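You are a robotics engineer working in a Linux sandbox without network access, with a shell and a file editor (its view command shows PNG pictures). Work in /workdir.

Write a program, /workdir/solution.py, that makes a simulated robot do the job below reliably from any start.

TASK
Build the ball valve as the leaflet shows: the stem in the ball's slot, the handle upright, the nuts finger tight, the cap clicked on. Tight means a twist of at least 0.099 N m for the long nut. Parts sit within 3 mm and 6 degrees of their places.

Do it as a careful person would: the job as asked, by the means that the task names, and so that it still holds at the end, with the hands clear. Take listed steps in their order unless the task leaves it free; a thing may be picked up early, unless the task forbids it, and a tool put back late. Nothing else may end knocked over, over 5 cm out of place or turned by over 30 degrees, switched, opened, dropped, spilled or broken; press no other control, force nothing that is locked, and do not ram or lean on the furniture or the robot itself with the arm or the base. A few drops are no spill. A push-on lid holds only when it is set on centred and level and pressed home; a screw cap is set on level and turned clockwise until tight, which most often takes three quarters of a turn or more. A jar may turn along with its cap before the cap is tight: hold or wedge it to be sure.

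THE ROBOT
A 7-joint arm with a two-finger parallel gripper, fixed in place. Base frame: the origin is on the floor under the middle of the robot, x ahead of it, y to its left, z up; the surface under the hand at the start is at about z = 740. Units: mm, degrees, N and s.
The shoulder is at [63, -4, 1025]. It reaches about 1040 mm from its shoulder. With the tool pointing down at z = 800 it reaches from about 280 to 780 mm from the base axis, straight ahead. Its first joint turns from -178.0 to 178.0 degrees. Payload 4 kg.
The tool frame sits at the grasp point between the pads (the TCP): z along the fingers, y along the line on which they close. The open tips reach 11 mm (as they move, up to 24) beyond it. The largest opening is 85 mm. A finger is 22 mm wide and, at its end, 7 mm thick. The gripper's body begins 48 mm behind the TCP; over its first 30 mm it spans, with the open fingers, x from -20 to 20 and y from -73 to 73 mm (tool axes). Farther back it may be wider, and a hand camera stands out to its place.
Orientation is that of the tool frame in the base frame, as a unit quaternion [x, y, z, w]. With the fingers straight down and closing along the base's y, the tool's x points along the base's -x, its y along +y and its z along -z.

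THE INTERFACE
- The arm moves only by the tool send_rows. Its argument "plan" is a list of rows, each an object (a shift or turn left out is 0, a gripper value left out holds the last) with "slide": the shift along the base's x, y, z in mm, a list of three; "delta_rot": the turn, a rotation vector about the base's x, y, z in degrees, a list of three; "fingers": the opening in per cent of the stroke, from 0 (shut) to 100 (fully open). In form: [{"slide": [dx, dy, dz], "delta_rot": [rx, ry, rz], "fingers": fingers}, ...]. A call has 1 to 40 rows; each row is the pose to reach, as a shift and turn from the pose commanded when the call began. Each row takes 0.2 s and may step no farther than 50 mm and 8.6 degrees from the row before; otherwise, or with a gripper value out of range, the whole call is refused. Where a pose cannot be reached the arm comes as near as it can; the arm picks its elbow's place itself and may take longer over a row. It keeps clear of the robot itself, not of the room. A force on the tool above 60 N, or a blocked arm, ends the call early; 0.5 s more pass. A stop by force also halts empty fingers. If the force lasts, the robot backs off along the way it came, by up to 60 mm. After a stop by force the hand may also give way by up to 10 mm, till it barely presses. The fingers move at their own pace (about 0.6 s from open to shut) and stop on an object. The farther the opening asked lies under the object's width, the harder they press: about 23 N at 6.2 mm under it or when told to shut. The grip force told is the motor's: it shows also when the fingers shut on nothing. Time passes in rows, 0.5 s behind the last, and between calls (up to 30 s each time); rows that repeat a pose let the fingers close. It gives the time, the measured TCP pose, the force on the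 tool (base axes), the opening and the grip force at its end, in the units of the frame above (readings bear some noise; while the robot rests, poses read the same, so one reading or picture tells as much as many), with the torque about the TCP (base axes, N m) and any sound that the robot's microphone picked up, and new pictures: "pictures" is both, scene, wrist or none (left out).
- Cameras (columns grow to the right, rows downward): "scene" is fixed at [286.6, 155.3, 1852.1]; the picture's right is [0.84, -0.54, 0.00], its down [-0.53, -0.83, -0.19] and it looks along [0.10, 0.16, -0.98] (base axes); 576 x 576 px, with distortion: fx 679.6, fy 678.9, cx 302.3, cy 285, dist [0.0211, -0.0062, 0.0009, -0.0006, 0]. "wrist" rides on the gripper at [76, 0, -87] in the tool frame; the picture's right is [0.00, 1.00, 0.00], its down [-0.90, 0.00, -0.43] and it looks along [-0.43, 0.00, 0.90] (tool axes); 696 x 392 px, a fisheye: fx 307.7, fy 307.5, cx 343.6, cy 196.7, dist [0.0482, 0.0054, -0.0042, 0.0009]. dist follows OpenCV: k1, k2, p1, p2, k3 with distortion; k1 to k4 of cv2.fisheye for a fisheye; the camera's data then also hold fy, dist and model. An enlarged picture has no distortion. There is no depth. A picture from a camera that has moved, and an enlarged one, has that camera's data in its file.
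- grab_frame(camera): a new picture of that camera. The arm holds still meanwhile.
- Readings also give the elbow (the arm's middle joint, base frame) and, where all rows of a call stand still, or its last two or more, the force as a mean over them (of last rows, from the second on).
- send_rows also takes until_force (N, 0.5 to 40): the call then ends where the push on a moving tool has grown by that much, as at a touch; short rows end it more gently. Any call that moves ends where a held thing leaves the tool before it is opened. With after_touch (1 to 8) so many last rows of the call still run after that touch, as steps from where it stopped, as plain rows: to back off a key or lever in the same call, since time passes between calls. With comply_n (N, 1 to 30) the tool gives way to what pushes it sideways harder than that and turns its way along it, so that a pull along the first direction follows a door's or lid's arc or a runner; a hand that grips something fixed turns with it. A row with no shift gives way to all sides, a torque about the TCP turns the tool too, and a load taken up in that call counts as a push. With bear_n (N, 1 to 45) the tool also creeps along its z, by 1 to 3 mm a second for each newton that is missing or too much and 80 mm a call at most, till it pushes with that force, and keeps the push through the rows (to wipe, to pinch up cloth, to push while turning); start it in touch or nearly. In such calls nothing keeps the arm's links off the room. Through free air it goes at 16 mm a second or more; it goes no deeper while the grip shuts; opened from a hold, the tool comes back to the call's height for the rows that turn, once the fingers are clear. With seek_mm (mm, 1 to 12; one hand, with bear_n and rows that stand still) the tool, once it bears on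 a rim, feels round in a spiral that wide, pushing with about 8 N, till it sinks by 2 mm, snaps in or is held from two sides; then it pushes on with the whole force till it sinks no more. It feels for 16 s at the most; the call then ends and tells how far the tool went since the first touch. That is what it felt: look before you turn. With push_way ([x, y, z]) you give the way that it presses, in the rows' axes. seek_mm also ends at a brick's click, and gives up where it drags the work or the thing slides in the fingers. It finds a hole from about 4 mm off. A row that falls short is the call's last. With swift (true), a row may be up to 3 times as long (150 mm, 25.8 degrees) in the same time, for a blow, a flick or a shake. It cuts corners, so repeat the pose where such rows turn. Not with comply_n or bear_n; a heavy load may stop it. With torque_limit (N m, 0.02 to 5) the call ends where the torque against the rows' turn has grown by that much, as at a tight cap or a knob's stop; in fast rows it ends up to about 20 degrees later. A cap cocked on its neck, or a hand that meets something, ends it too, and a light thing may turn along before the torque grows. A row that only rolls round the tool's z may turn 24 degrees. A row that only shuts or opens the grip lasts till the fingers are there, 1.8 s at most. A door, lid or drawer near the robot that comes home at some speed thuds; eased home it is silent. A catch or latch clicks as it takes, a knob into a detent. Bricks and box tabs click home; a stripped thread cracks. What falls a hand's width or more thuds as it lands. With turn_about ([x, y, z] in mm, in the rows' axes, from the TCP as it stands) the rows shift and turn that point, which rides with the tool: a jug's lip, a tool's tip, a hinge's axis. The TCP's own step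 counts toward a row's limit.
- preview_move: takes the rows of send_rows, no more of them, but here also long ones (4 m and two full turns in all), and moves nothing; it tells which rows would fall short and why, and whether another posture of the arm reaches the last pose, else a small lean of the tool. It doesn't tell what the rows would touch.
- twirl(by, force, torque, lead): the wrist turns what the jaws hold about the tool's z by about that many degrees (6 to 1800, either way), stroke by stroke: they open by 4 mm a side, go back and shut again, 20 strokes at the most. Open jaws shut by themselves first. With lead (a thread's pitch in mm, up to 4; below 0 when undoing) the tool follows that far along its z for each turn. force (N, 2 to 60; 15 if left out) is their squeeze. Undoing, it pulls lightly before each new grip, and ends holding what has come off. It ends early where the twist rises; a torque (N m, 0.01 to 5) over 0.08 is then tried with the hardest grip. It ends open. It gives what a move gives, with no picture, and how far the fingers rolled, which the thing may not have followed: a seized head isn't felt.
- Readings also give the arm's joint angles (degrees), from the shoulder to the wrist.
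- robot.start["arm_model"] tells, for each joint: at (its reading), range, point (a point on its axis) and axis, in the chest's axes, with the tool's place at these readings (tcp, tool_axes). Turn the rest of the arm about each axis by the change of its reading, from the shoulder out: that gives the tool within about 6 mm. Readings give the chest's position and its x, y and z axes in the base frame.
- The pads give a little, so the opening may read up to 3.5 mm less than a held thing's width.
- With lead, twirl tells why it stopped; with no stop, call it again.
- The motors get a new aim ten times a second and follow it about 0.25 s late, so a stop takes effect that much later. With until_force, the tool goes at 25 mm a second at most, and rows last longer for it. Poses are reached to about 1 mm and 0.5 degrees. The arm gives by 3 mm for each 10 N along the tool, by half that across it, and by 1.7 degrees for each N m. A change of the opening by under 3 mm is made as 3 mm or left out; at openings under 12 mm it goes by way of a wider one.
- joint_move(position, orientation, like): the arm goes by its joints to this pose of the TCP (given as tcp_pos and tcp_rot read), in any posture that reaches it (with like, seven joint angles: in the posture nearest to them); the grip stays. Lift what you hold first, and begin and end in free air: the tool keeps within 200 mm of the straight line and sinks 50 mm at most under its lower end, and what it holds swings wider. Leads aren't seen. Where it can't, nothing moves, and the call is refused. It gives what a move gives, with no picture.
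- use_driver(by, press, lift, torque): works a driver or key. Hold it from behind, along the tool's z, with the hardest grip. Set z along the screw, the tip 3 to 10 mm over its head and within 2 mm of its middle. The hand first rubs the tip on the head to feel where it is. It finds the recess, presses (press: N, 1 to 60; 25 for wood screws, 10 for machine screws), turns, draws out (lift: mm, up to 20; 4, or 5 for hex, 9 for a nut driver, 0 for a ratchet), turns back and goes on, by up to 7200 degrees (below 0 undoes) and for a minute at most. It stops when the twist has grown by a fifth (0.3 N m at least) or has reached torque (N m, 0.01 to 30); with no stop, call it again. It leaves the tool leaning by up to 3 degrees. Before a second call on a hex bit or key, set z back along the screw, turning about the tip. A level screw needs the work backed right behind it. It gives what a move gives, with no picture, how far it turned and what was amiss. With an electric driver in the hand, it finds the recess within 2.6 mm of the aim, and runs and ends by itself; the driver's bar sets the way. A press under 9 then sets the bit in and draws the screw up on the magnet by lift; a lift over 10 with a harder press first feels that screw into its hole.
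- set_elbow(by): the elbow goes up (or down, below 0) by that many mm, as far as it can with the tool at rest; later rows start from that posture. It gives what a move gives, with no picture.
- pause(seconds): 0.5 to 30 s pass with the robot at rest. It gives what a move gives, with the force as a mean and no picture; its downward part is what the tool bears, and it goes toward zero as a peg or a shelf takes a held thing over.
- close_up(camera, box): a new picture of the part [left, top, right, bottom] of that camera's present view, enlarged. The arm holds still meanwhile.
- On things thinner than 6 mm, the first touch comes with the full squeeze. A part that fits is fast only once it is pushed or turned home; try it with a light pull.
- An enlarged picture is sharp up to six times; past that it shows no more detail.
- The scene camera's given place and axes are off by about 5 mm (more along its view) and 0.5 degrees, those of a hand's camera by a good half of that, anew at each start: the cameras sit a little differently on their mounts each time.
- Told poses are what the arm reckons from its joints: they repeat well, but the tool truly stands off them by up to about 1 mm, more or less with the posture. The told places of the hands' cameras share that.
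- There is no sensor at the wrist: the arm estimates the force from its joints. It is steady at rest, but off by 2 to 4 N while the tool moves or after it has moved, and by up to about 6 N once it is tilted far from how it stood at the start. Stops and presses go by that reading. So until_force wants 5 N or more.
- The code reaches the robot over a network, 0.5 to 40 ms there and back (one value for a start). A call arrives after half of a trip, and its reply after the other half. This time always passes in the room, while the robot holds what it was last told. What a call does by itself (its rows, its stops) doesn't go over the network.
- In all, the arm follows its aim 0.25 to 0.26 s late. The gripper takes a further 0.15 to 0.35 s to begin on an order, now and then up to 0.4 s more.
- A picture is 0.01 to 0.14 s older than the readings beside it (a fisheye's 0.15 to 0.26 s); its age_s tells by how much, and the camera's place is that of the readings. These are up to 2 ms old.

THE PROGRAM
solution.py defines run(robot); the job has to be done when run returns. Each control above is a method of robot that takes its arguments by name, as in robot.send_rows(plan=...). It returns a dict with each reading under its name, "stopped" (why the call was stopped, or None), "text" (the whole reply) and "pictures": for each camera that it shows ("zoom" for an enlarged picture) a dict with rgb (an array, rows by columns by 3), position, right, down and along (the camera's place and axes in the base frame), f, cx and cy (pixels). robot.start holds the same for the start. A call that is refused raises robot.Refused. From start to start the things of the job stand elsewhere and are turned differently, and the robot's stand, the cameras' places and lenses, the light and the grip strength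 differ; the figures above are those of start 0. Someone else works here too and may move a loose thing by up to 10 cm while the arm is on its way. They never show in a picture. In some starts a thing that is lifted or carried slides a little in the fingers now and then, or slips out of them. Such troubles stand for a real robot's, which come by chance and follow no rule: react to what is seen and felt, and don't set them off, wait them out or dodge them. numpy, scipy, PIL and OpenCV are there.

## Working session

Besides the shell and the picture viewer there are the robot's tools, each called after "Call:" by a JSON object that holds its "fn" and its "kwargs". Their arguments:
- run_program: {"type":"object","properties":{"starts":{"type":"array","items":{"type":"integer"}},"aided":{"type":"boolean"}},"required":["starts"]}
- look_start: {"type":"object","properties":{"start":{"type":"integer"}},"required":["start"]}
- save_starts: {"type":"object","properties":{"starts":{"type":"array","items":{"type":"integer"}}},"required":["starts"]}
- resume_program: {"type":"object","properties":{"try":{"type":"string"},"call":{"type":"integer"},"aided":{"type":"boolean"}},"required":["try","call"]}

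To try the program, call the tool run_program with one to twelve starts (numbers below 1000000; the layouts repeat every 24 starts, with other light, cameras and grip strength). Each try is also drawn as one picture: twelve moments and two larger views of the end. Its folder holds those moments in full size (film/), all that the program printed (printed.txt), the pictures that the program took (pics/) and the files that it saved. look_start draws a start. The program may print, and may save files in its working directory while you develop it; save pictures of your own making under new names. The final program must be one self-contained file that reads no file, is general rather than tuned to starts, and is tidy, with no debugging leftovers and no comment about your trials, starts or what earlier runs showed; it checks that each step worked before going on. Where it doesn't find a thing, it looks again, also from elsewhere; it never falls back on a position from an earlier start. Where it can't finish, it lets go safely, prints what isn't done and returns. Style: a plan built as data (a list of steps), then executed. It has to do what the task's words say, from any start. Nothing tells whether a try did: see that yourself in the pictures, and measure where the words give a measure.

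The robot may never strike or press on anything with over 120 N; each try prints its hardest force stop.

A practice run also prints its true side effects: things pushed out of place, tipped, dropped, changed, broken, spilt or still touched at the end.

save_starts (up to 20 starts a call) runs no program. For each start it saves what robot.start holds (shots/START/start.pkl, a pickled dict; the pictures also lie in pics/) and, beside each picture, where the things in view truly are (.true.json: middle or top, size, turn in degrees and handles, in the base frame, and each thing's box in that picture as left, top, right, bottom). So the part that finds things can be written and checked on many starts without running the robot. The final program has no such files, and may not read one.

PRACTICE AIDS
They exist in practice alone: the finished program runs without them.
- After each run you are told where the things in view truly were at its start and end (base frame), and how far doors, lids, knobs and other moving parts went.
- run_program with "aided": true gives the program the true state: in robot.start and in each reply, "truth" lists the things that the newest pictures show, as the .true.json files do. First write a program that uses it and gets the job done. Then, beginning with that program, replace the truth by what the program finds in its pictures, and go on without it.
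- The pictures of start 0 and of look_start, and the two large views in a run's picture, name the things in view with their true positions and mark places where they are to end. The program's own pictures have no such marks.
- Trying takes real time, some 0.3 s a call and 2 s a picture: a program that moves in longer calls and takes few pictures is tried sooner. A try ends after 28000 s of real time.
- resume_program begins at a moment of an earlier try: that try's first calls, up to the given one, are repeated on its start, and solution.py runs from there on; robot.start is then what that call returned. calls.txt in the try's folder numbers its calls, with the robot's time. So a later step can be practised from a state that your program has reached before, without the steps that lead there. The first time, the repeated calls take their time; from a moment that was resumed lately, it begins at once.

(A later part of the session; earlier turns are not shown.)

```bash
cd /workdir; cat dev/src/h_job.py; cat dev/dbg.py; cat dev/mk.sh dev/mkx.sh lg.sh; cat dev/lib.py
```

```text
# ---------------------------------------------------------------- the job

PITCH = 1.25


class Place(NamedTuple):
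    """Where a part goes, and how."""
    kind: str
    goal: np.ndarray                # its pose in the fixture's frame
    stops: tuple                    # how far before the goal it is lined up with the thing named by `onto`
    short: float                    # how far before the goal it may be let go
    way: np.ndarray = DOWNWARD      # the way in
    onto: str = 'fixture'
    past: float = 2.5               # how far beyond the goal it is aimed
    lean: float = 12                # how far the hand may lean
    sink: float = None              # the fingertips' depth, if not the usual
    force: float = 0                # the push while it is held
    press: tuple = None             # the opening with which the fingers push on it afterwards, and how far its face is from its middle
    tight: bool = False             # it always needs that push
    rim: float = 0                  # the width of the rim on which it has to be centred

    def askew(self, T):
        """How far a part at T is from being the right side up."""
        return angle_between(KINDS[self.kind].upward(T, self.goal), UP)


class Job(Handler):
    def find(self, place):
        """The handiest of the loose parts that suit the place, measured."""
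        kind, measured = KINDS[place.kind], []

        def awkward(thing):
            turned = place.askew(thing.pose) // 60
            doubt = 0.25 if turned > 1 and thing not in measured else 1
            flat = kind.thin and thing.place[2] < TABLE + 10
            return turned * doubt + flat / 2 + thing.trouble + norm(thing.place - self.arm.shoulder) / 2000

        for fresh in (False, True):
            if fresh:
                self.survey()
            while things := [thing for thing in self.bench.loose if thing.kind is kind]:
                thing = min(things, key=awkward)
                if thing in measured:
                    return thing
                if self.locate(thing):
                    measured.append(thing)
        raise Setback(f'no {kind.name} was found')

    def fetch(self, place):
        """Take a part so that it can go to its place; it is set down and taken anew if need be. Returns its pose there."""
        for _ in range(4):
            thing = self.find(place)
            plan = self.plan_fit(thing, place) if thing.kind.model is not BALL or self.find_slot(thing) else None
            if plan:
                self.pick(thing, plan[0])
                return plan[1]
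            plan = self.plan_aside(thing, place)
            if not plan:
                thing.trouble += 1
                raise Setback(f'the {thing.kind.name} cannot be gripped where it lies')
            self.pick(thing, plan[0])
            self.put_down(plan[1])
        raise Setback(f'the {place.kind} cannot be gripped as it has to be')

    def press(self, place, force):
        """Push a part home: down with the fingertips, at four points, or backward with the fingers' sides."""
        arm, fixture, (opening, face) = self.arm, self.bench.fixture, place.press
        way, point = fixture[:3, :3] @ place.way, place.goal[:3, 3] - place.way * face
        upright = place.way is DOWNWARD
        for yaws in ((90, 270), (0, 180)) if upright else ((90,),):
            tips = point if upright else point - [0, 11, 6]
            T = min((fixture @ hand(yaw, 0, tips + UP * fingertip(opening)) for yaw in yaws), key=arm.effort)
            before = shift(*-way * (place.short + 8)) @ T
            self.travel(before, opening)
            arm.go(shift(*way * 3) @ T, step=2, until_force=6)
            arm.push(way, force)
            arm.go(before, step=10)

    def inspect(self, place):
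        """Look at a place. Returns the part that is seen at or near it, if any, and whether it sits right."""
        kind, fixture = KINDS[place.kind], self.bench.fixture
        goal, upright = fixture @ place.goal, place.way is DOWNWARD
        thing, facing = Thing(kind, goal), heading(fixture[:3, 1]) if kind.model is BALL else None
        view = self.peek(thing.place, kind.model.radius + 20, 42 if upright else 10, facing, thing)
        spread = (0.05, 0.05, 3, 2, 2, 1) if upright else (0.5, 3, 0.05, 0.1, 2, 1)
        fits = [fit(kind.model, shift(*fixture[:3, :3] @ place.way * -back) @ goal, [view], spread, (2, 1, 0.5), self.bench.screens(), fixture)
                for back in (0, 3, 6)]
        thing.pose, agree = max(fits, key=lambda f: f[1])
        if kind.model is BALL:
            thing.pose, contrast = slot_in(view, thing.pose)
            agree *= contrast > 0.4
        paint = 1 if kind.paint == 'steel' else view.coat(kind, thing.pose, self.bench.screens())[1]
        if agree * np.sqrt(paint) < kind.least:
            return None, False
        return thing, alike(thing.pose, goal, 2.3, 5)

    def screw(self, torque):
        """Turn the nut between the fingers until it takes this twist."""
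        for _ in range(4):
            self.arm.twirl(1800, torque, PITCH)
            if 'twist' in (self.arm.state['stopped'] or ''):
                return
        raise Setback('the nut does not get tight')

    def centre(self, place):
        """Close the fingers round a ring and the rim that it lies on, from two sides."""
        arm, width = self.arm, place.rim
        for yaws in ((90, 270), (0, 180)):
            T = min((self.bench.fixture @ hand(yaw, 0, place.goal[:3, 3] + UP * (fingertip(width) - 5)) for yaw in yaws), key=arm.effort)
            self.travel(shift(z=20) @ T, width + 14)
            arm.go(T, step=4, until_force=8)
            arm.grip(width - 2)
            arm.grip(width + 14)
            arm.move(UP * 20, step=10)

    def fit_in(self, place):
        """Fetch a part and leave it at its place."""
        goal = self.fetch(place)
        self.arm.heard = ''
        self.insert(place, goal)
        if place.kind == 'nut':
            self.screw(0.04)
        self.lost = self.let_go()

    def build(self, place):
        """Fit a part, unless it has come down at its place already, and see that it sits right."""
        bench, goal = self.bench, self.bench.fixture @ place.goal
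        if not (self.lost and norm((self.lost.place - goal[:3, 3])[:2]) < 40 and self.inspect(place)[0]):
            self.fit_in(place)
        bench.loose = [thing for thing in bench.loose if thing is not self.lost]
        if place.rim:
            self.centre(place)
        if place.tight and 'snap' not in self.arm.heard:
            self.press(place, 30)
        thing, right = self.inspect(place)
        if thing and not right and place.press:
            self.press(place, 48)
            thing, right = self.inspect(place)
        if not right:
            print('NOT RIGHT')
        self.lost = None
        bench.built.append(Thing(KINDS[place.kind], goal))
        self.missing[place.kind] -= 1

    def tighten(self, place, torque):
        arm, (hold, *_) = self.arm, KINDS['nut'].holds
        nut = self.bench.fixture @ place.goal
        T = min((pinching(nut[:3, 3], heading(nut[:3, 0]) + yaw, 0, hold.sink, hold.width) for yaw in range(45, 360, 90)), key=arm.effort)
        self.travel(shift(z=16) @ T, 23)
        arm.go(T, step=4, until_force=8)
        self.screw(torque)
        arm.move(UP * 30, step=15)

    def withdraw(self):
        self.travel(self.arm.within(self.bench.fixture @ hand(90, 0, (0, -120, 330))), STROKE)

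    def recover(self):
        """After a setback: put down whatever is held."""
        if self.held:
            T = self.arm.pose
            tilt = np.degrees(np.arctan2(-T[2, 0], -T[2, 2]))
            grip, spots = self.grip._replace(carry=self.held.pose), self.bench.free_spots(T[:3, 3], self.arm.shoulder)
            poses = (Q for fall in (0, 2, 4, 7, 11, 16, 25) for Q in self.spare_poses(self.held, grip, tilt, ROOMS[1], spots, fall))
            self.put_down(next(poses))


NUTS = [Place('nut', shift(x, y, 110.7), (17,), 13.5, lean=2, past=-6) for x, y in STUDS]
CROSSWISE = [NUTS[k] for k in (0, 3, 1, 2)]
PLAN = [
    ('find the fixture and the parts', Job.set_up),
    ('lower seal', Job.build, Place('seal', shift(z=39.2), (85, 14), 10.5, press=(52, 1.35), tight=True)),
    ('lower seat, cup up', Job.build, Place('seat', shift(z=45.3), (80, 10), 2.5, press=(30, 5.45))),
    ('ball, slot to the front', Job.build, Place('ball', shift(z=62.8), (75, 14), 2)),
    ('centre body', Job.build, Place('body', shift(z=62.8), (80, 40), 2.5, press=(52, 21.8))),
    ('stem', Job.build, Place('stem', shift(0, -45.2, 62.8) @ FRONTWARD, (36,), 2.2, BACKWARD, 'body', 0.3, 56, press=(0, 28.1))),
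    ('upper seat, cup down', Job.build, Place('seat', shift(z=80) @ UPTURNED, (50, 15), 6, sink=-1, press=(26, 5.45))),
    ('upper seal', Job.build, Place('seal', shift(z=86), (40, 8), 5.5, rim=59.6)),
    ('upper end', Job.build, Place('end', shift(z=96.3), (45, 28), 5.5, press=(52, 0.4), tight=True)),
    *[(f'washer {k + 1}', Job.build, Place('washer', shift(x, y, 97.7), (22,), 8)) for k, (x, y) in enumerate(STUDS)],
    *[(f'nut {k + 1}', Job.build, nut) for k, nut in enumerate(CROSSWISE)],
    *[(f'nut {k + 1} to {torque} N m', Job.tighten, nut, torque) for torque in (0.12, 0.16) for k, nut in enumerate(CROSSWISE)],
    ('gland ring', Job.build, Place('ring', shift(0, -51.1, 62.4) @ FRONTWARD, (33, 21), 2, BACKWARD, 'stem', lean=56, press=(14, 5.07))),
    ('handle, upright', Job.build, Place('handle', shift(0, -60.4, 62.1) @ FRONTWARD, (22, 11), 2, BACKWARD, 'stem', lean=56, press=(12, 4.1))),
    ('cap, clicked on', Job.build, Place('cap', shift(0, -71.9, 61.7) @ FRONTWARD, (13,), 2.5, BACKWARD, 'stem', lean=56, force=16,
                                         press=(0, 7.45), tight=True)),
    ('take the hand away', Job.withdraw),
]
ATTEMPTS = 10


def run(robot):
    job = Job(robot)
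    job.missing = Counter(details[0].kind for _, action, *details in PLAN if action is Job.build)
    execute(job, PLAN)


def execute(job, plan):
    for done, (title, action, *details) in enumerate(plan):
        for _ in range(ATTEMPTS):
            try:
                job.recover()
                action(job, *details)
                break
            except Setback as setback:
                print(f'{title}: {setback}')
        else:
            print('Not done:', '; '.join(step[0] for step in plan[done:]))
            return
    print('The valve is built.')


# ======================= dev only
import pickle,os,time,sys,json
np.set_printoptions(precision=2,suppress=True,linewidth=200,legacy='1.25')
class Spy:
    def __init__(s,robot,n=0): s._r=robot;s.n=n;s.start=robot.start;s.Refused=robot.Refused;s.t=robot.start['t'];s.truth=None
    def __getattr__(s,k):
        f=getattr(s._r,k)
        def g(**a):
            s.n+=1;r=f(**a);s.t=r.get('t',s.t)
            if 'truth' in r and r['truth']: s.truth=r['truth']
            if k not in('close_up','grab_frame','preview_move'):
                x=tail(r)
                if x and not (a.get('until_force') and 'changed by as much' in x and 'heard' not in x): log('   !',k,x[:260],'J',np.round(r['joint angles']).astype(int).tolist() if 'reach' in x else '')
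            return r
        return g
def tail(st):
    known=('t:','tcp_','wrist_f','torque:','opening','grip_f','joint','elbow','chest','mean force','stops so far')
    return ' / '.join(l for l in st['text'].split('\n') if l and not l.startswith(known))
JOB=None;LOG=open('log.txt','w');NP=[0]
def log(*a):
    print(f'[{JOB.robot.n} {JOB.robot.t:.0f}s]' if JOB else '',*a,file=LOG,flush=True)
def rel(T):
    if JOB.bench is None: return T[:3,3]
    T=inv(JOB.bench.fixture)@T;return np.r_[T[:3,3],rotvec(T)].round(1)
def dif(T,U): 
    R=JOB.bench.fixture[:3,:3].T if JOB.bench else np.eye(3)
    return np.r_[R@(T-U)[:3,3],R@rotvec(T@inv(U))].round(1)
NAMES={id(k.model):n for n,k in KINDS.items()};NAMES[id(FIXTURE)]='fixture'
TN={'body seal':'seal','ball seat':'seat','slotted ball':'ball','centre body':'body','upper valve end':'end','valve stem':'stem','gland ring':'ring','wing handle':'handle','stud washer':'washer','long nut':'nut','stem cap':'cap'}
_fit=fit;FITS=[]
def fit(model,T,views,spread,reaches=(1.6,.9,.5),screens=(),axes=np.eye(4)):
    r=_fit(model,T,views,spread,reaches,screens,axes);FITS.append((model,T,views,r,list(screens)));return r
def snap(name,view,items,screens=()):
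    im=np.clip(view.rgb,0,255).astype(np.uint8).copy()
    for m,T in items:
        for u,w in view.trace(m,T,[*[s for s in screens if s[0] is not m or not alike(s[1],T,5,400)],*[i for i in items if i[0] is not m],*view.hand])[1][::2]: cv2.circle(im,(int(u),int(w)),1,(255,0,0),-1)
    cv2.putText(im,f'{NP[0]} {name}',(5,30),0,1.1,(255,255,0),2);cv2.imwrite(f's{NP[0]:03d}.jpg',im[...,::-1]);NP[0]+=1;return f's{NP[0]-1:03d}'
_look=Arm.look;VIEWS=[]
def look(s,point,half):
    v=_look(s,point,half);VIEWS.append(v);del VIEWS[:-8];return v
Arm.look=look
def true(name,T):
    c=[t for t in JOB.robot.truth or [] if TN.get(t['name'])==name]
    if not c: return ''
    t=min(c,key=lambda t:norm(t['centre']-T[:3,3]));return f"true-est {(t['centre']-T[:3,3])@JOB.bench.fixture[:3,:3]} tilt {t['tilt']} yaw {wrap(t['yaw']-heading(JOB.bench.fixture[:3,0])):.0f}"
def keep(name,**d):
    def pv(v): return (dict(v.data,rgb=cv2.imencode('.jpg',v.data['rgb'],[1,95])[1]),v.hand[0][1] if v.hand else None,JOB.arm.opening)
    if 'views' in d: d['views']=[pv(v) for v in d['views']]
    pickle.dump(dict(d,state=state()),open(f'k{NP[0]:03d}_{name}.pkl','wb'))
def after(cls,name):
    def deco(f):
        o=getattr(cls,name)
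        def g(s,*a,**k):
            FITS.clear();t=time.process_time();pre=[x.pose.copy() for x in a if isinstance(x,Thing)]
            try: r=o(s,*a,**k)
            except Setback as e:
                if name in('line_up','pick'):
                    log(name,'SETBACK',e,[round(x[3][1],2) for x in FITS],snap(name+' FAIL',VIEWS[-1],[(FITS[0][0],FITS[0][3][0])]) if FITS else '')
                raise
            f(s,r,pre,time.process_time()-t,*a,**k);return r
        setattr(cls,name,g)
    return deco
@after(Scout,'survey')
def _(s,r,pre,t): log('survey',f'{t:.0f}cpu',' '.join(f"{x.kind.name}{rel(x.pose)[:2].round().astype(int).tolist()}" for x in s.bench.loose),'leaflet',rel(s.bench.leaflet))
@after(Bench,'spot')
def _(s,r,pre,t,kind,areas,*a,**k): log(' spot',kind.name,[round(m,2) for m,_ in r[:6]],f'{t:.0f}cpu',snap('spot '+kind.name,areas[0][0],[(kind.model,T) for m,T in r[:1]]) if len(areas)==1 else '')
@after(Bench,'measure')
def _(s,r,pre,t,thing,views):
    keep('measure',views=views,kind=thing.kind.name,pre=pre[0],pose=thing.pose,truth=JOB.robot.truth)
    log(' measure',thing.kind.name,round(r,2),rel(thing.pose),'fits',[round(x[3][1],2) for x in FITS],true(thing.kind.name,thing.pose),f'{t:.0f}cpu',snap('measure',views[1],[thing.shape],s.screens(thing)))
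_cal=calibrate
def calibrate(v,F):
    r=_cal(v,F);log('calibrate',r[0][:3,3],rotvec(r[0]),r[1][:3,3],rotvec(r[1]),round(r[2],2));return r
_slot=slot_in
def slot_in(view,T):
    r=_slot(view,T);log(' slot',round(r[1],2),rel(r[0]),'seen from',round(wrap(heading(T[:3,3]-view.eye)-heading(r[0][:3,1]))),true('ball',r[0]),snap('slot',view,[(BALL,r[0])]));return r
def gs(p):
    if not p: return None
    g,Q=p;f=lambda T:f'yaw {wrap(hand_yaw(T)-heading(JOB.bench.fixture[:3,1])):.0f} tilt {np.degrees(np.arctan2(-T[2,0],-T[2,2])):.0f} roll {JOB.arm.roll(T):.0f}'
    return f'w{g.hold.width} s{g.hold.sink} o{g.opening} pick {f(g.pose)} -> {rel(Q)[:3]} {f(Q@inv(g.carry))}'
@after(Handler,'plan_fit')
def _(s,r,pre,t,*a): log(' plan_fit',gs(r),f'{t:.0f}cpu')
@after(Handler,'plan_aside')
def _(s,r,pre,t,*a): log(' plan_aside',gs(r),f'{t:.0f}cpu')
@after(Handler,'pick')
def _(s,r,pre,t,thing,grip): log(' pick',round(FITS[0][3][1],2),'moved',dif(thing.pose,pre[0]),'op',s.arm.opening,'carry',(s.held.pose-grip.carry)[:3,3],snap('pick',VIEWS[-1],[thing.shape]))
@after(Handler,'line_up')
def _(s,r,pre,t,place,goal):
    keep('line_up',views=VIEWS[-1:],start=FITS[0][1],goal=goal,truth=JOB.robot.truth,tool=s.arm.pose)
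    A=inv(s.arm.pose);d=lambda x:np.r_[(A@x[3][0]-A@x[1])[:3,3],A[:3,:3]@rotvec(x[3][0]@inv(x[1]))].round(1)
    log(' line_up firm',round(FITS[0][3][1],2),d(FITS[0]),'slid',round(FITS[1][3][1],2),d(FITS[1]),'onto',round(FITS[-1][3][1],2),dif(r,goal)[[0,1,2,5]],'op',s.arm.opening,
        snap('line_up',VIEWS[-1],[(s.held.kind.model,s.arm.pose@s.held.pose),(FITS[-1][0],FITS[-1][3][0])],s.bench.screens()))
@after(Job,'inspect')
def _(s,r,pre,t,place):
    goal=s.bench.fixture@place.goal;T=r[0].pose if r[0] else goal;keep('inspect',views=VIEWS[-1:],goal=goal,kind=place.kind,truth=JOB.robot.truth)
    log(' inspect',r[1],[round(x[3][1],2) for x in FITS],'coat',np.round(VIEWS[-1].coat(KINDS[place.kind],T,s.bench.screens()),2),dif(T,goal),true(place.kind,goal),snap('inspect',VIEWS[-1],[(KINDS[place.kind].model,T)],s.bench.screens()))
_follow=Arm.follow
def follow(s,poses,opening=None,**o):
    r=_follow(s,poses,opening,**o)
    if o and JOB.bench: log('  guarded','STOP' if r else 'end','off',dif(s.pose,poses[-1])[:3],'F',s.force@JOB.bench.fixture[:3,:3],*(('part',rel(s.pose@JOB.held.pose)[:3]) if JOB.held else ()))
    return r
Arm.follow=follow
_move=Arm.move;_push=Arm.push
def push(s,way,force):
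    tr=[];p=s.pose
    def mv(*a,**k): r=_move(s,*a,**k);tr.append((round(float((s.pose-p)[:3,3]@way),1),round(float(-s.force@way))));return r
    s.move=mv;r=_push(s,way,force);del s.move;log('  push from',rel(p)[:3],tr);return r
Arm.push=push
_tw=Arm.twirl
def twirl(s,*a): r=_tw(s,*a);log('  twirl',rel(s.pose)[:3],'op',s.opening);return r
Arm.twirl=twirl
def state():
    j=JOB;b=j.bench;th=lambda l:[(t.kind.name,t.pose) for t in l]
    return dict(mount=j.arm.mount,n=j.robot.n,missing=j.missing,surveys=j.surveys,bench=b and (b.fixture,b.leaflet,th(b.loose),th(b.built)),held=j.held and (j.held.kind.name,j.held.pose))
def restore(j,S):
    j.arm.mount=S['mount'];j.missing=S['missing'];j.surveys=S['surveys']
    if S['bench']:
        F,L,lo,bu=S['bench'];b=j.bench=Bench(F);b.leaflet=L;b.loose=[Thing(KINDS[k],T) for k,T in lo];b.built=[Thing(KINDS[k],T) for k,T in bu]
def run(robot):
    global JOB
    cfg=CFG;n=int(os.getcwd().split('start')[-1]);first=0
    if robot.start['t']>0.1:
        d=glob.glob(f"/workdir/runs/{cfg['from']:03d}_start{n}")[0];first=cfg['step'];S=pickle.load(open(f'{d}/step{first:02d}.pkl','rb'))
        now=robot.start;spy=Spy(robot,S['n']);spy.start=pickle.load(open(d+'/start.pkl','rb'));JOB=job=Job(spy);job.arm.state=S['last'];job.arm.aim=S['aim'];restore(job,S)
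    else:
        spy=Spy(robot);JOB=job=Job(spy);job.missing=Counter(d[0].kind for _,a,*d in PLAN if a is Job.build)
    pickle.dump(dict(spy.start),open('start.pkl','wb'))
    def wrapped(k,title,action):
        seen=[]
        def g(job,*d):
            if not seen: pickle.dump(dict(state(),last={a:b for a,b in job.arm.state.items() if a!='pictures'},aim=job.arm.aim),open(f'step{k:02d}.pkl','wb'))
            seen.append(1);log(f'== {k} {title}' if len(seen)==1 else f'== retry {k} {title}')
            try: return action(job,*d)
            except Setback as e: log('SETBACK',e);raise
        return g
    t=time.time()
    if 'exp' in cfg: return EXP(job)
    execute(job,[(p[0],wrapped(k,*p[:2]),*p[2:]) for k,p in enumerate(PLAN)][first:cfg.get('stop',99)])
    log('END real',round(time.time()-t),'cpu',round(time.process_time()))
import glob
#!/bin/bash
# mk.sh "dict(...)"  -> solution.py with the dev harness
cd /workdir/dev; cat src/*.py dbg.py > ../solution.py; echo "CFG=${1:-dict()}" >> ../solution.py; python3 -m py_compile ../solution.py
#!/bin/bash
# mkx.sh eNN.py "dict(...)" -> solution.py running EXP(job)
cd /workdir/dev; cat src/*.py dbg.py $1 > ../solution.py; echo "CFG=dict(${2:-dict()},exp=1)" >> ../solution.py; python3 -m py_compile ../solution.py
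#!/bin/bash
# lg.sh run start from-regex nlines
awk "/$3/{f=1} f" /workdir/runs/$1_start$2/log.txt | sed -E 's/stops so far: [0-9]+, the hardest at [0-9]+ N( \/ )?//; s/ +/ /g; s/; the commanded pose is now the measured one//; s/[0-9]+cpu//' | grep -vE '! [a-z_]+ J $' | cut -c1-${5:-210} | head -${4:-25}
import glob,pickle,os
_src=''.join(open(f).read() for f in sorted(glob.glob('/workdir/dev/src/*.py')))
exec(compile(_src,'/tmp/_all.py','exec'));open('/tmp/_all.py','w').write(_src)
np.set_printoptions(precision=2,suppress=True,linewidth=200)
from PIL import Image
def draw(view,items,screens=(),up=1):
    im=np.clip(view.rgb,0,255).astype(np.uint8).copy()
    if up!=1: im=cv2.resize(im,None,fx=up,fy=up,interpolation=cv2.INTER_CUBIC)
    for m,T in items:
        P,uv,n,w=view.trace(m,T,screens)
        for (u,v),ww in zip((uv+.5)*up-.5,w): cv2.circle(im,(int(u*16),int(v*16)),14,(255,0,0) if ww>.55 else (255,0,255),-1,cv2.LINE_AA,4)
    return im
def grid(ims,out='/tmp/a.png',cols=3,s=1):
    ims=[cv2.resize(i,None,fx=s,fy=s,interpolation=cv2.INTER_AREA) if s!=1 else i for i in ims]
    h=max(i.shape[0] for i in ims);w=max(i.shape[1] for i in ims);rows=(len(ims)+cols-1)//cols
    m=np.zeros((h*rows,w*cols,3),np.uint8)
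    for k,i in enumerate(ims): m[k//cols*h:k//cols*h+i.shape[0],k%cols*w:k%cols*w+i.shape[1]]=i
    Image.fromarray(m).save(out)
def T6(x): return shift(*x[:3])@turn(*x[3:])
def load(n):
    D=pickle.load(open(f'/workdir/dev/data/g{n}.pkl','rb'));U=[]
    for t in D['truth']:
        if not any(u['name']==t['name'] and norm(np.subtract(u['centre'],t['centre']))<4 for u in U): U.append(t)
    D['truth']=U;return D
class _R: pass
def unpack(f):
    """a k*.pkl -> dict with job, views"""
    d=pickle.load(open(f,'rb'));S=d['state'];r=_R();r.start=pickle.load(open(os.path.dirname(f)+'/start.pkl','rb'));j=Job(r);j.arm.mount=S['mount']
    F,L,lo,bu=S['bench'];b=j.bench=Bench(F);b.leaflet=L;b.loose=[Thing(KINDS[k],T) for k,T in lo];b.built=[Thing(KINDS[k],T) for k,T in bu]
    if S['held']: j.held=Thing(KINDS[S['held'][0]],S['held'][1])
    d['views']=[View(dict(p,rgb=cv2.imdecode(p['rgb'],1)),S['mount'],[(gripper(int(np.clip(round(o),0,85))),T)]) for p,T,o in d['views']];d['job']=j
    return d
```

```bash
cd /workdir; ls runs | tail -20; grep -nE "SETBACK|NOT RIGHT|== |force" runs/027_start3/log.txt | cut -c1-170 | head -90
```

```text
024_start2
024_start3
024_start4
025_start14
025_start15
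025_start4
026_start14
026_start15
026_start2
026_start4
027_start0
027_start13
027_start3
027_start5
027_start7
027_start8
028_start2
028_start4
028_start5
028_start7
1:[0 0s] == 0 find the fixture and the parts
15:[34 53s] == 1 lower seal
32:[81 155s] == 2 lower seat, cup up
43:[110 193s] == 3 ball, slot to the front
58:[149 244s] == 4 centre body
69:[179 286s] == 5 stem
78:[206 329s] == 6 upper seat, cup down
106:[277 401s] SETBACK the seat does not go in
108:[281 408s] == retry 6 upper seat, cup down
119:[310 438s] == 7 upper seal
140:[369 526s] == 8 upper end
156:[416 595s] == 9 washer 1
173:[460 668s] == 10 washer 2
182:[485 706s] == 11 washer 3
190:[501 737s] pick SETBACK the fingers did not close on the washer [0.79] s083
191:[501 737s] SETBACK the fingers did not close on the washer
192:[501 737s] == retry 11 washer 3
209:[545 809s] == 12 washer 4
217:[560 836s] pick SETBACK the washer slipped out of the fingers [0.79] s094
218:[560 836s] SETBACK the washer slipped out of the fingers
219:[560 836s] == retry 12 washer 4
226:[574 861s]    ! send_rows stopped in row 1: the force on the tool passed its limit at 60 N (the readings are from after the stop); the commanded pose is now the measu
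227:[576 862s] pick SETBACK the fingers did not close on the washer [0.79] s097
228:[576 862s] SETBACK the fingers did not close on the washer
229:[576 862s] == retry 12 washer 4
237:[591 888s] pick SETBACK the washer slipped out of the fingers [0.79] s100
238:[591 888s] SETBACK the washer slipped out of the fingers
239:[591 888s] == retry 12 washer 4
256:[635 956s] == 13 nut 1
280:[691 1038s] SETBACK the nut slipped out of the fingers
281:[691 1038s] == retry 13 nut 1
309:[757 1317s] == 14 nut 2
343:[823 1608s] == 15 nut 3
375:[893 1905s] == 16 nut 4
409:[963 2211s] == 17 nut 1 to 0.12 N m
413:[967 2228s] == 18 nut 2 to 0.12 N m
417:[971 2243s] == 19 nut 3 to 0.12 N m
421:[975 2258s] == 20 nut 4 to 0.12 N m
425:[979 2274s] == 21 nut 1 to 0.16 N m
429:[983 2289s] == 22 nut 2 to 0.16 N m
433:[987 2305s] == 23 nut 3 to 0.16 N m
437:[991 2321s] == 24 nut 4 to 0.16 N m
441:[995 2337s] == 25 gland ring
452:[1026 2381s] == 26 handle, upright
480:[1098 2457s] SETBACK the handle does not go in
482:[1102 2464s] == retry 26 handle, upright
510:[1174 2534s] SETBACK the handle does not go in
512:[1178 2542s] == retry 26 handle, upright
540:[1249 2612s] SETBACK the handle does not go in
542:[1253 2619s] == retry 26 handle, upright
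570:[1324 2688s] SETBACK the handle does not go in
572:[1328 2695s] == retry 26 handle, upright
600:[1399 2764s] SETBACK the handle does not go in
602:[1403 2771s] == retry 26 handle, upright
630:[1474 2841s] SETBACK the handle does not go in
632:[1478 2849s] == retry 26 handle, upright
660:[1549 2918s] SETBACK the handle does not go in
662:[1553 2925s] == retry 26 handle, upright
690:[1624 2995s] SETBACK the handle does not go in
692:[1628 3002s] == retry 26 handle, upright
720:[1700 3073s] SETBACK the handle does not go in
722:[1704 3081s] == retry 26 handle, upright
750:[1775 3151s] SETBACK the handle does not go in
```

```bash
cd /workdir; ls runs/027_start3 | grep -v "^s[0-9]\|^k[0-9]\|^step" | head; cat runs/027_start3/printed.txt | head -60
```

```text
calls.txt
film
film.png
log.txt
pics
printed.txt
solution.py
start.pkl
upper seat, cup down: the seat does not go in
washer 3: the fingers did not close on the washer
washer 4: the washer slipped out of the fingers
washer 4: the fingers did not close on the washer
washer 4: the washer slipped out of the fingers
nut 1: the nut slipped out of the fingers
NOT RIGHT
NOT RIGHT
NOT RIGHT
handle, upright: the handle does not go in
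handle, upright: the handle does not go in
handle, upright: the handle does not go in
handle, upright: the handle does not go in
handle, upright: the handle does not go in
handle, upright: the handle does not go in
handle, upright: the handle does not go in
handle, upright: the handle does not go in
handle, upright: the handle does not go in
handle, upright: the handle does not go in
Not done: handle, upright; cap, clicked on; take the hand away
```

```bash
cd /workdir; ./lg.sh 027 3 "== 6 " 42 200; echo; ./lg.sh 027 3 "== 13 " 56 200
```

```text
[206 329s] == 6 upper seat, cup down
[209 332s] spot seat [0.82]  s033
[212 335s] measure seat 0.84 [-200.9 -78.7 5.5 -166.5 -68.3 -0. ] fits [0.85, 0.85, 0.38, 0.69, 0.85] true-est [ 0.04 -0.07 -1.12] tilt 180 yaw 12  s034
[212 335s] plan_fit w41.8 s-1 o51.8 pick yaw 125 tilt 0 roll -87 -> [-0. 0. 80.] yaw 110 tilt 0 roll -83 
[217 341s] guarded end off [-0. 0.2 -1.5] F [-0.21 -1.48 -0.2 ]
[221 345s] pick 0.89 moved [ 0.1 0. 0. -0. 0. -0. ] op 41.1 carry [-0.25 0. -1.85] s035
[224 348s] line_up firm 0.35 [-0. -0.1 -0. 0. -0. 0. ] slid 0.5 [ 1.4 0. 0. -0.1 -18. 0. ] onto 0.66 [0.3 0.3 0. 0. ] op 41.1 s036
[226 352s] guarded end off [ 0.7 0.6 -0.6] F [-0.43 -1.84 -0.9 ] part [ 1. 0.8 94.4]
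[228 353s] line_up firm 0.5 [-0.6 -0.2 -0. 0. -0. 0. ] slid 0.57 [-0.6 -0.4 0.2 0. -1.3 0. ] onto 0.68 [-0. 0.1 0. -0. ] op 41.1 s037
[230 357s] guarded end off [-0.3 1. 2.2] F [-0.43 -3.68 4.3 ] part [-0.4 1.2 87.2]
[233 359s] line_up firm 0.5 [ 0.4 -0.2 -0. -0. -0. -0. ] slid 0.57 [-0. -0.4 0.5 0.1 -2. 0. ] onto 0.68 [ 0.1 0.2 -0. 0. ] op 41.1 s038
[235 361s] guarded end off [-0.2 0.9 2.3] F [ 0.35 -4.03 3.8 ] part [-0.2 1.1 87.2]
[238 363s] line_up firm 0.48 [-0. -0.2 -0. 0. -0. 0. ] slid 0.57 [-0.8 -0.3 1. 0.1 -2.4 0.1] onto 0.69 [ 0.1 0.2 -0. 0. ] op 41.1 s039
[240 366s] guarded end off [-0.7 0.7 2.2] F [-0.22 -4.32 5.8 ] part [ 0.1 1. 87.2]
[243 368s] line_up firm 0.51 [ 0.4 0.1 0. -0. -0. -0. ] slid 0.58 [-0.3 -0. 1. -0. -1.5 0.1] onto 0.69 [ 0.2 0. -0. 0. ] op 41.1 s040
[245 370s] guarded end off [0.2 0.4 2.8] F [ 0.21 -3.61 5.9 ] part [-0.6 0.5 87.7]
[248 372s] line_up firm 0.49 [-0.5 -0. -0. 0. -0. 0. ] slid 0.57 [-1.1 -0.1 0.8 0.1 -1.8 0.1] onto 0.69 [-0.1 0.1 0. -0. ] op 41.1 s041
[250 375s] guarded end off [-0.4 0.7 2.5] F [-1.21 -4.32 5.3 ] part [-0.5 -0. 87.5]
[253 377s] line_up firm 0.46 [-0.4 -0.4 -0. 0. -0. 0. ] slid 0.58 [-0.6 -0.6 0.4 0.1 -2.1 0. ] onto 0.68 [-0.1 0.1 0. -0. ] op 41.1 s042
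[255 380s] guarded end off [-0.2 0.8 2. ] F [ 0.56 -3.26 3.2 ] part [-0.3 1.9 87. ]
[258 382s] line_up firm 0.5 [ 0.1 0.1 0. 0. -0. 0. ] slid 0.56 [0. 0.1 0.2 0.1 0.4 0.1] onto 0.69 [ 0.1 0.1 -0. -0. ] op 41.1 s043
[260 384s] guarded end off [-0.3 0.6 2.2] F [-0.43 -2.55 3.3 ] part [ 1. -0.6 87.2]
[263 386s] line_up firm 0.51 [ 0.3 0. 0. -0. 0. -0. ] slid 0.57 [-0.5 -0. 0.9 0.1 -0.3 0.1] onto 0.69 [-0. 0.1 -0. -0. ] op 41.1 s044
[265 389s] guarded STOP off [0.3 0.8 4.1] F [-0. -2.55 1.1 ] part [-1. 2.2 89.1]
[268 391s] line_up firm 0.5 [ 0.1 -0.1 0. -0. 0. 0. ] slid 0.57 [-0.4 -0.2 0.7 0.1 -0.2 0.1] onto 0.69 [ 0.1 0.1 -0. -0. ] op 41.1 s045
[270 394s] guarded end off [-1. 0.4 2.4] F [ 0.28 -2.27 2.4 ] part [ 0.3 1.8 87.4]
[273 396s] line_up firm 0.52 [ 0.1 -0.1 -0. -0. -0. -0. ] slid 0.56 [-0.6 -0.2 0.6 0.1 0.3 0. ] onto 0.69 [-0.1 0. 0. -0. ] op 41.1 s046
[275 398s] guarded end off [-0.6 -0.1 3.1] F [ 0.56 -3.4 3.5 ] part [-1.9 -1.3 88.1]
[277 401s] SETBACK the seat does not go in
[279 406s] guarded STOP off [-0.7 0. 4.8] F [-0.57 -2.68 -1.3 ] part [ -0.7 -150.1 8.9]
[281 408s] == retry 6 upper seat, cup down
[284 410s] spot seat [0.83]  s047
[287 414s] measure seat 0.81 [ -3.7 -148.3 5.4 -166.4 -68.5 -0. ] fits [0.85, 0.85, 0.36, 0.71, 0.82] true-est [ 0.74 -1.59 2.79] tilt 173 yaw -38  s048
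[287 414s] plan_fit w41.8 s-1 o51.8 pick yaw 65 tilt 0 roll -132 -> [-0. 0. 80.] yaw 70 tilt -0 roll -123 
[292 419s] guarded end off [ 0.5 -0.2 -0.1] F [ 0.64 -0.64 -0.5 ]
[296 424s] pick 0.86 moved [ 0. -0.2 -0. -0. -0. 0. ] op 42.2 carry [-0.66 0. 0.07] s049
[299 427s] line_up firm 0.67 [ 0.1 -0.4 0. -0. 0. -0. ] slid 0.4 [ 1.7 -0.4 0.8 0.2 -12.8 0. ] onto 0.69 [ 0.1 0.1 -0. -0. ] op 42.2 s050
[301 430s] guarded end off [ 0.6 -0. -0.6] F [-0.5 -1.48 -0.2 ] part [ 0.7 0.2 94.4]
[303 431s] line_up firm 0.8 [-0.3 -0.2 -0. 0. 0. 0. ] slid 0.46 [ 0.9 -0.1 1.3 0.2 -13.9 0.1] onto 0.68 [ 0.3 0.1 -0. -0. ] op 42.2 s051
[305 434s] guarded end off [-0. -0.2 0. ] F [-1.06 -1.2 -1.1 ] part [ 0.3 0. 84.3]
[310 438s] inspect True [0.66, 0.51, 0.34] coat [1. 0.96] [ 0. 0. -0.3 0.2 -0.3 -0. ] true-est [ 0.15 -0.03 -0.63] tilt 180 yaw -33 s052
[310 438s] == 7 upper seal

[635 956s] == 13 nut 1
[638 961s] spot nut [0.76]  s109
[641 964s] measure nut 0.7 [228.7 -33.1 6.5 83.5 39.7 39.7] fits [0.74, 0.74, 0.31, 0.74, 0.72, 0.74, 0.74, 0.71] true-est [-0.2 -0.55 -1.18] tilt 90 yaw -129  s110
[641 964s] plan_fit None 
[641 964s] plan_fit None 
[641 964s] plan_aside w15 s5.5 o25 pick yaw 135 tilt 40 roll -40 -> [ -50. -150. 12.] yaw 105 tilt -50 roll -122 
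[641 964s] plan_aside w15 s5.5 o20 pick yaw -129 tilt 0 roll 60 -> [ 50. -150. 6.5] yaw -45 tilt 0 roll 124 
[646 972s] guarded end off [-0.5 0.1 -0.2] F [-1.06 -0.92 -0.5 ]
[650 976s] pick 0.78 moved [-0. -0.2 -0. 0. 0. 0. ] op 15.0 carry [-0.36 0. -0.86] s111
[652 982s] guarded end off [-0.3 -0. 1.3] F [-0.57 -0.99 4.2 ] part [ 49.6 -150.1 6.3]
[657 988s] spot nut [0.78]  s112
[660 991s] measure nut 0.71 [ 49.8 -150.6 6.5 41.6 101. 101.1] fits [0.79, 0.79, 0.79, 0.79, 0.79, 0.78, 0.79, 0.73] true-est [ 0.28 -0.12 -0.26] tilt 90 yaw -45  s113
[660 991s] plan_fit None 
[660 991s] plan_fit w13 s-2 o23 pick yaw -45 tilt 0 roll 113 -> [-29. 29. 110.7] yaw -30 tilt -0 roll 135 
[660 991s] plan_aside w15 s5.5 o25 pick yaw 135 tilt 40 roll -39 -> [ -50. -150. 12.] yaw 105 tilt -50 roll -122 
[666 1003s] guarded end off [-0.3 -0.7 -0.3] F [-1.91 -0.49 0.6 ]
[670 1007s] pick 0.81 moved [ 1.3 1.1 0. -0. 0. 0. ] op 15.0 carry [-0.42 0. -1.4 ] s114
[673 1016s] guarded STOP off [-0.2 -0.1 2.8] F [-1.56 -1.55 -0.6 ] part [ -50.3 -149.9 13.2]
[678 1022s] spot nut [0.87, 0.13]  s115
[681 1025s] measure nut 0.58 [ -48.9 -149.2 12. 0. -0. 45.9] fits [0.8, 0.8, 0.8, 0.8, 0.8, 0.8, 0.8, 0.71] true-est [-0.74 -0.59 -0.75] tilt 180 yaw -45  s116
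[681 1025s] plan_fit w13 s-2 o23 pick yaw 76 tilt 0 roll -126 -> [-29. 29. 110.7] yaw 90 tilt -0 roll -105 
[686 1032s] guarded end off [-0.5 -0.3 -0.3] F [-1.49 -1.2 0.3 ]
[690 1036s] pick 0.73 moved [ 0.4 -0.4 -0. -0. 0. -0. ] op 12.9 carry [ 0.27 0. -0.64] s117
[691 1038s] ! send_rows stopped in row 7: the held thing left the tool J 
[691 1038s] SETBACK the nut slipped out of the fingers
[691 1038s] == retry 13 nut 1
[694 1040s] inspect False [0.15, 0.17, 0.12] coat [0.9 0.42] [ 0. 0. 0. -0. -0. -0.] true-est [ -57.71 36.96 -105.26] tilt 90 yaw 38 s118
[697 1046s] spot nut []  s119
[700 1048s] spot nut [0.64, 0.45, 0.4, 0.32, 0.26]  s120
[703 1054s] spot nut [0.71]  s121
[707 1062s] measure nut 0.8 [-86.4 66.1 6.5 -18.6 -94.8 -63.5] fits [0.8, 0.8, 0.43, 0.8, 0.8, 0.83, 0.8, 0.83] true-est [-0.32 -0.15 -1.06] tilt 90 yaw 38  s122
[711 1068s] spot nut [0.67]  s123
[714 1071s] measure nut 0.71 [118.6 -9. 9. 56.3 60.9 81.3] fits [0.63, 0.63, 0.63, 0.61, 0.72, 0.49, 0.72] true-est [-205.28 74.92 -3.55] tilt 90 yaw 38  s124
[714 1071s] plan_fit None 
[714 1071s] plan_fit w13 s-2 o23 pick yaw -74 tilt 0 roll 95 -> [-29. 29. 110.7] yaw -90 tilt -0 roll 75 
[714 1071s] plan_aside w15 s5.5 o25 pick yaw 96 tilt 30 roll -71 -> [ 50. -150. 12.] yaw -45 tilt -45 roll 142 
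[720 1084s] guarded end off [ 0.2 -0.7 -0.4] F [-0.35 0.21 0.1 ]
[724 1088s] pick 0.77 moved [-0.4 0.1 0. -0. -0. 0. ] op 15.3 carry [-0.62 0. -0.15] s125
[727 1098s] guarded end off [-0.1 0.4 1.6] F [-0.64 -2.62 4.9 ] part [ 49.9 -149.7 12.2]
[732 1104s] spot nut [0.87]  s126
[735 1107s] measure nut 0.62 [ 50.7 -149. 12. 0. -0. 74.8] fits [0.8, 0.8, 0.8, 0.8, 0.8, 0.43, 0.8, 0.71] true-est [-137.39 214.94 -6.56] tilt 90 yaw 38  s127
[735 1107s] plan_fit w13 s-2 o23 pick yaw -75 tilt 0 roll 94 -> [-29. 29. 110.7] yaw -30 tilt -0 roll 135 
[740 1114s] guarded end off [ 0.4 -0.1 0.2] F [-1.13 -0.99 -0. ]
[744 1118s] pick 0.75 moved [-0.5 -0.3 -0. 0. -0. 0. ] op 12.9 carry [ 0.13 0. -1.05] s128
[747 1123s] line_up firm 0.73 [ 0.3 -0.6 0. -0. -0. -0. ] slid 0.79 [-1. -0.7 2. -0.1 0.6 -0.1] onto 0.75 [ 0.2 0.1 -0. 0. ] op 12.9 s129
[749 1125s] guarded end off [ 0. -0.3 2.2] F [-0.71 -0.57 3.4 ] part [-28.8 28.7 118.9]
[750 1200s] ! twirl fingers rolled: 1020.0 / strokes: 6 J 
[750 1200s] twirl [-30.1 29.2 140.5] op 21.1
[751 1263s] ! twirl fingers rolled: 720.0 / strokes: 5 J 
[751 1263s] twirl [-29.7 28.5 137.8] op 21.1
[752 1310s] ! twirl fingers rolled: 373.0 / strokes: 5 / stopped: the twist at the wrist rose to the torque asked for J 
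[752 1310s] twirl [-29.9 28.8 136.6] op 21.1
[757 1317s] inspect False [0.32, 0.32, 0.17] coat [0.9 0.92] [ 0. 0. 0. -0. -0. -0.] true-est [ -57.71 36.96 -105.26] tilt 90 yaw 38 s130
[757 1317s] == 14 nut 2
[760 1321s] spot nut [0.82]  s131
[763 1327s] measure nut 0.69 [408.6 -65. 6.5 43. 99.7 99.8] fits [0.77, 0.77, 0.77, 0.76, 0.77, 0.76, 0.75, 0.76] true-est [-0.55 -1.48 -1.23] tilt 90 yaw 178  s132
```

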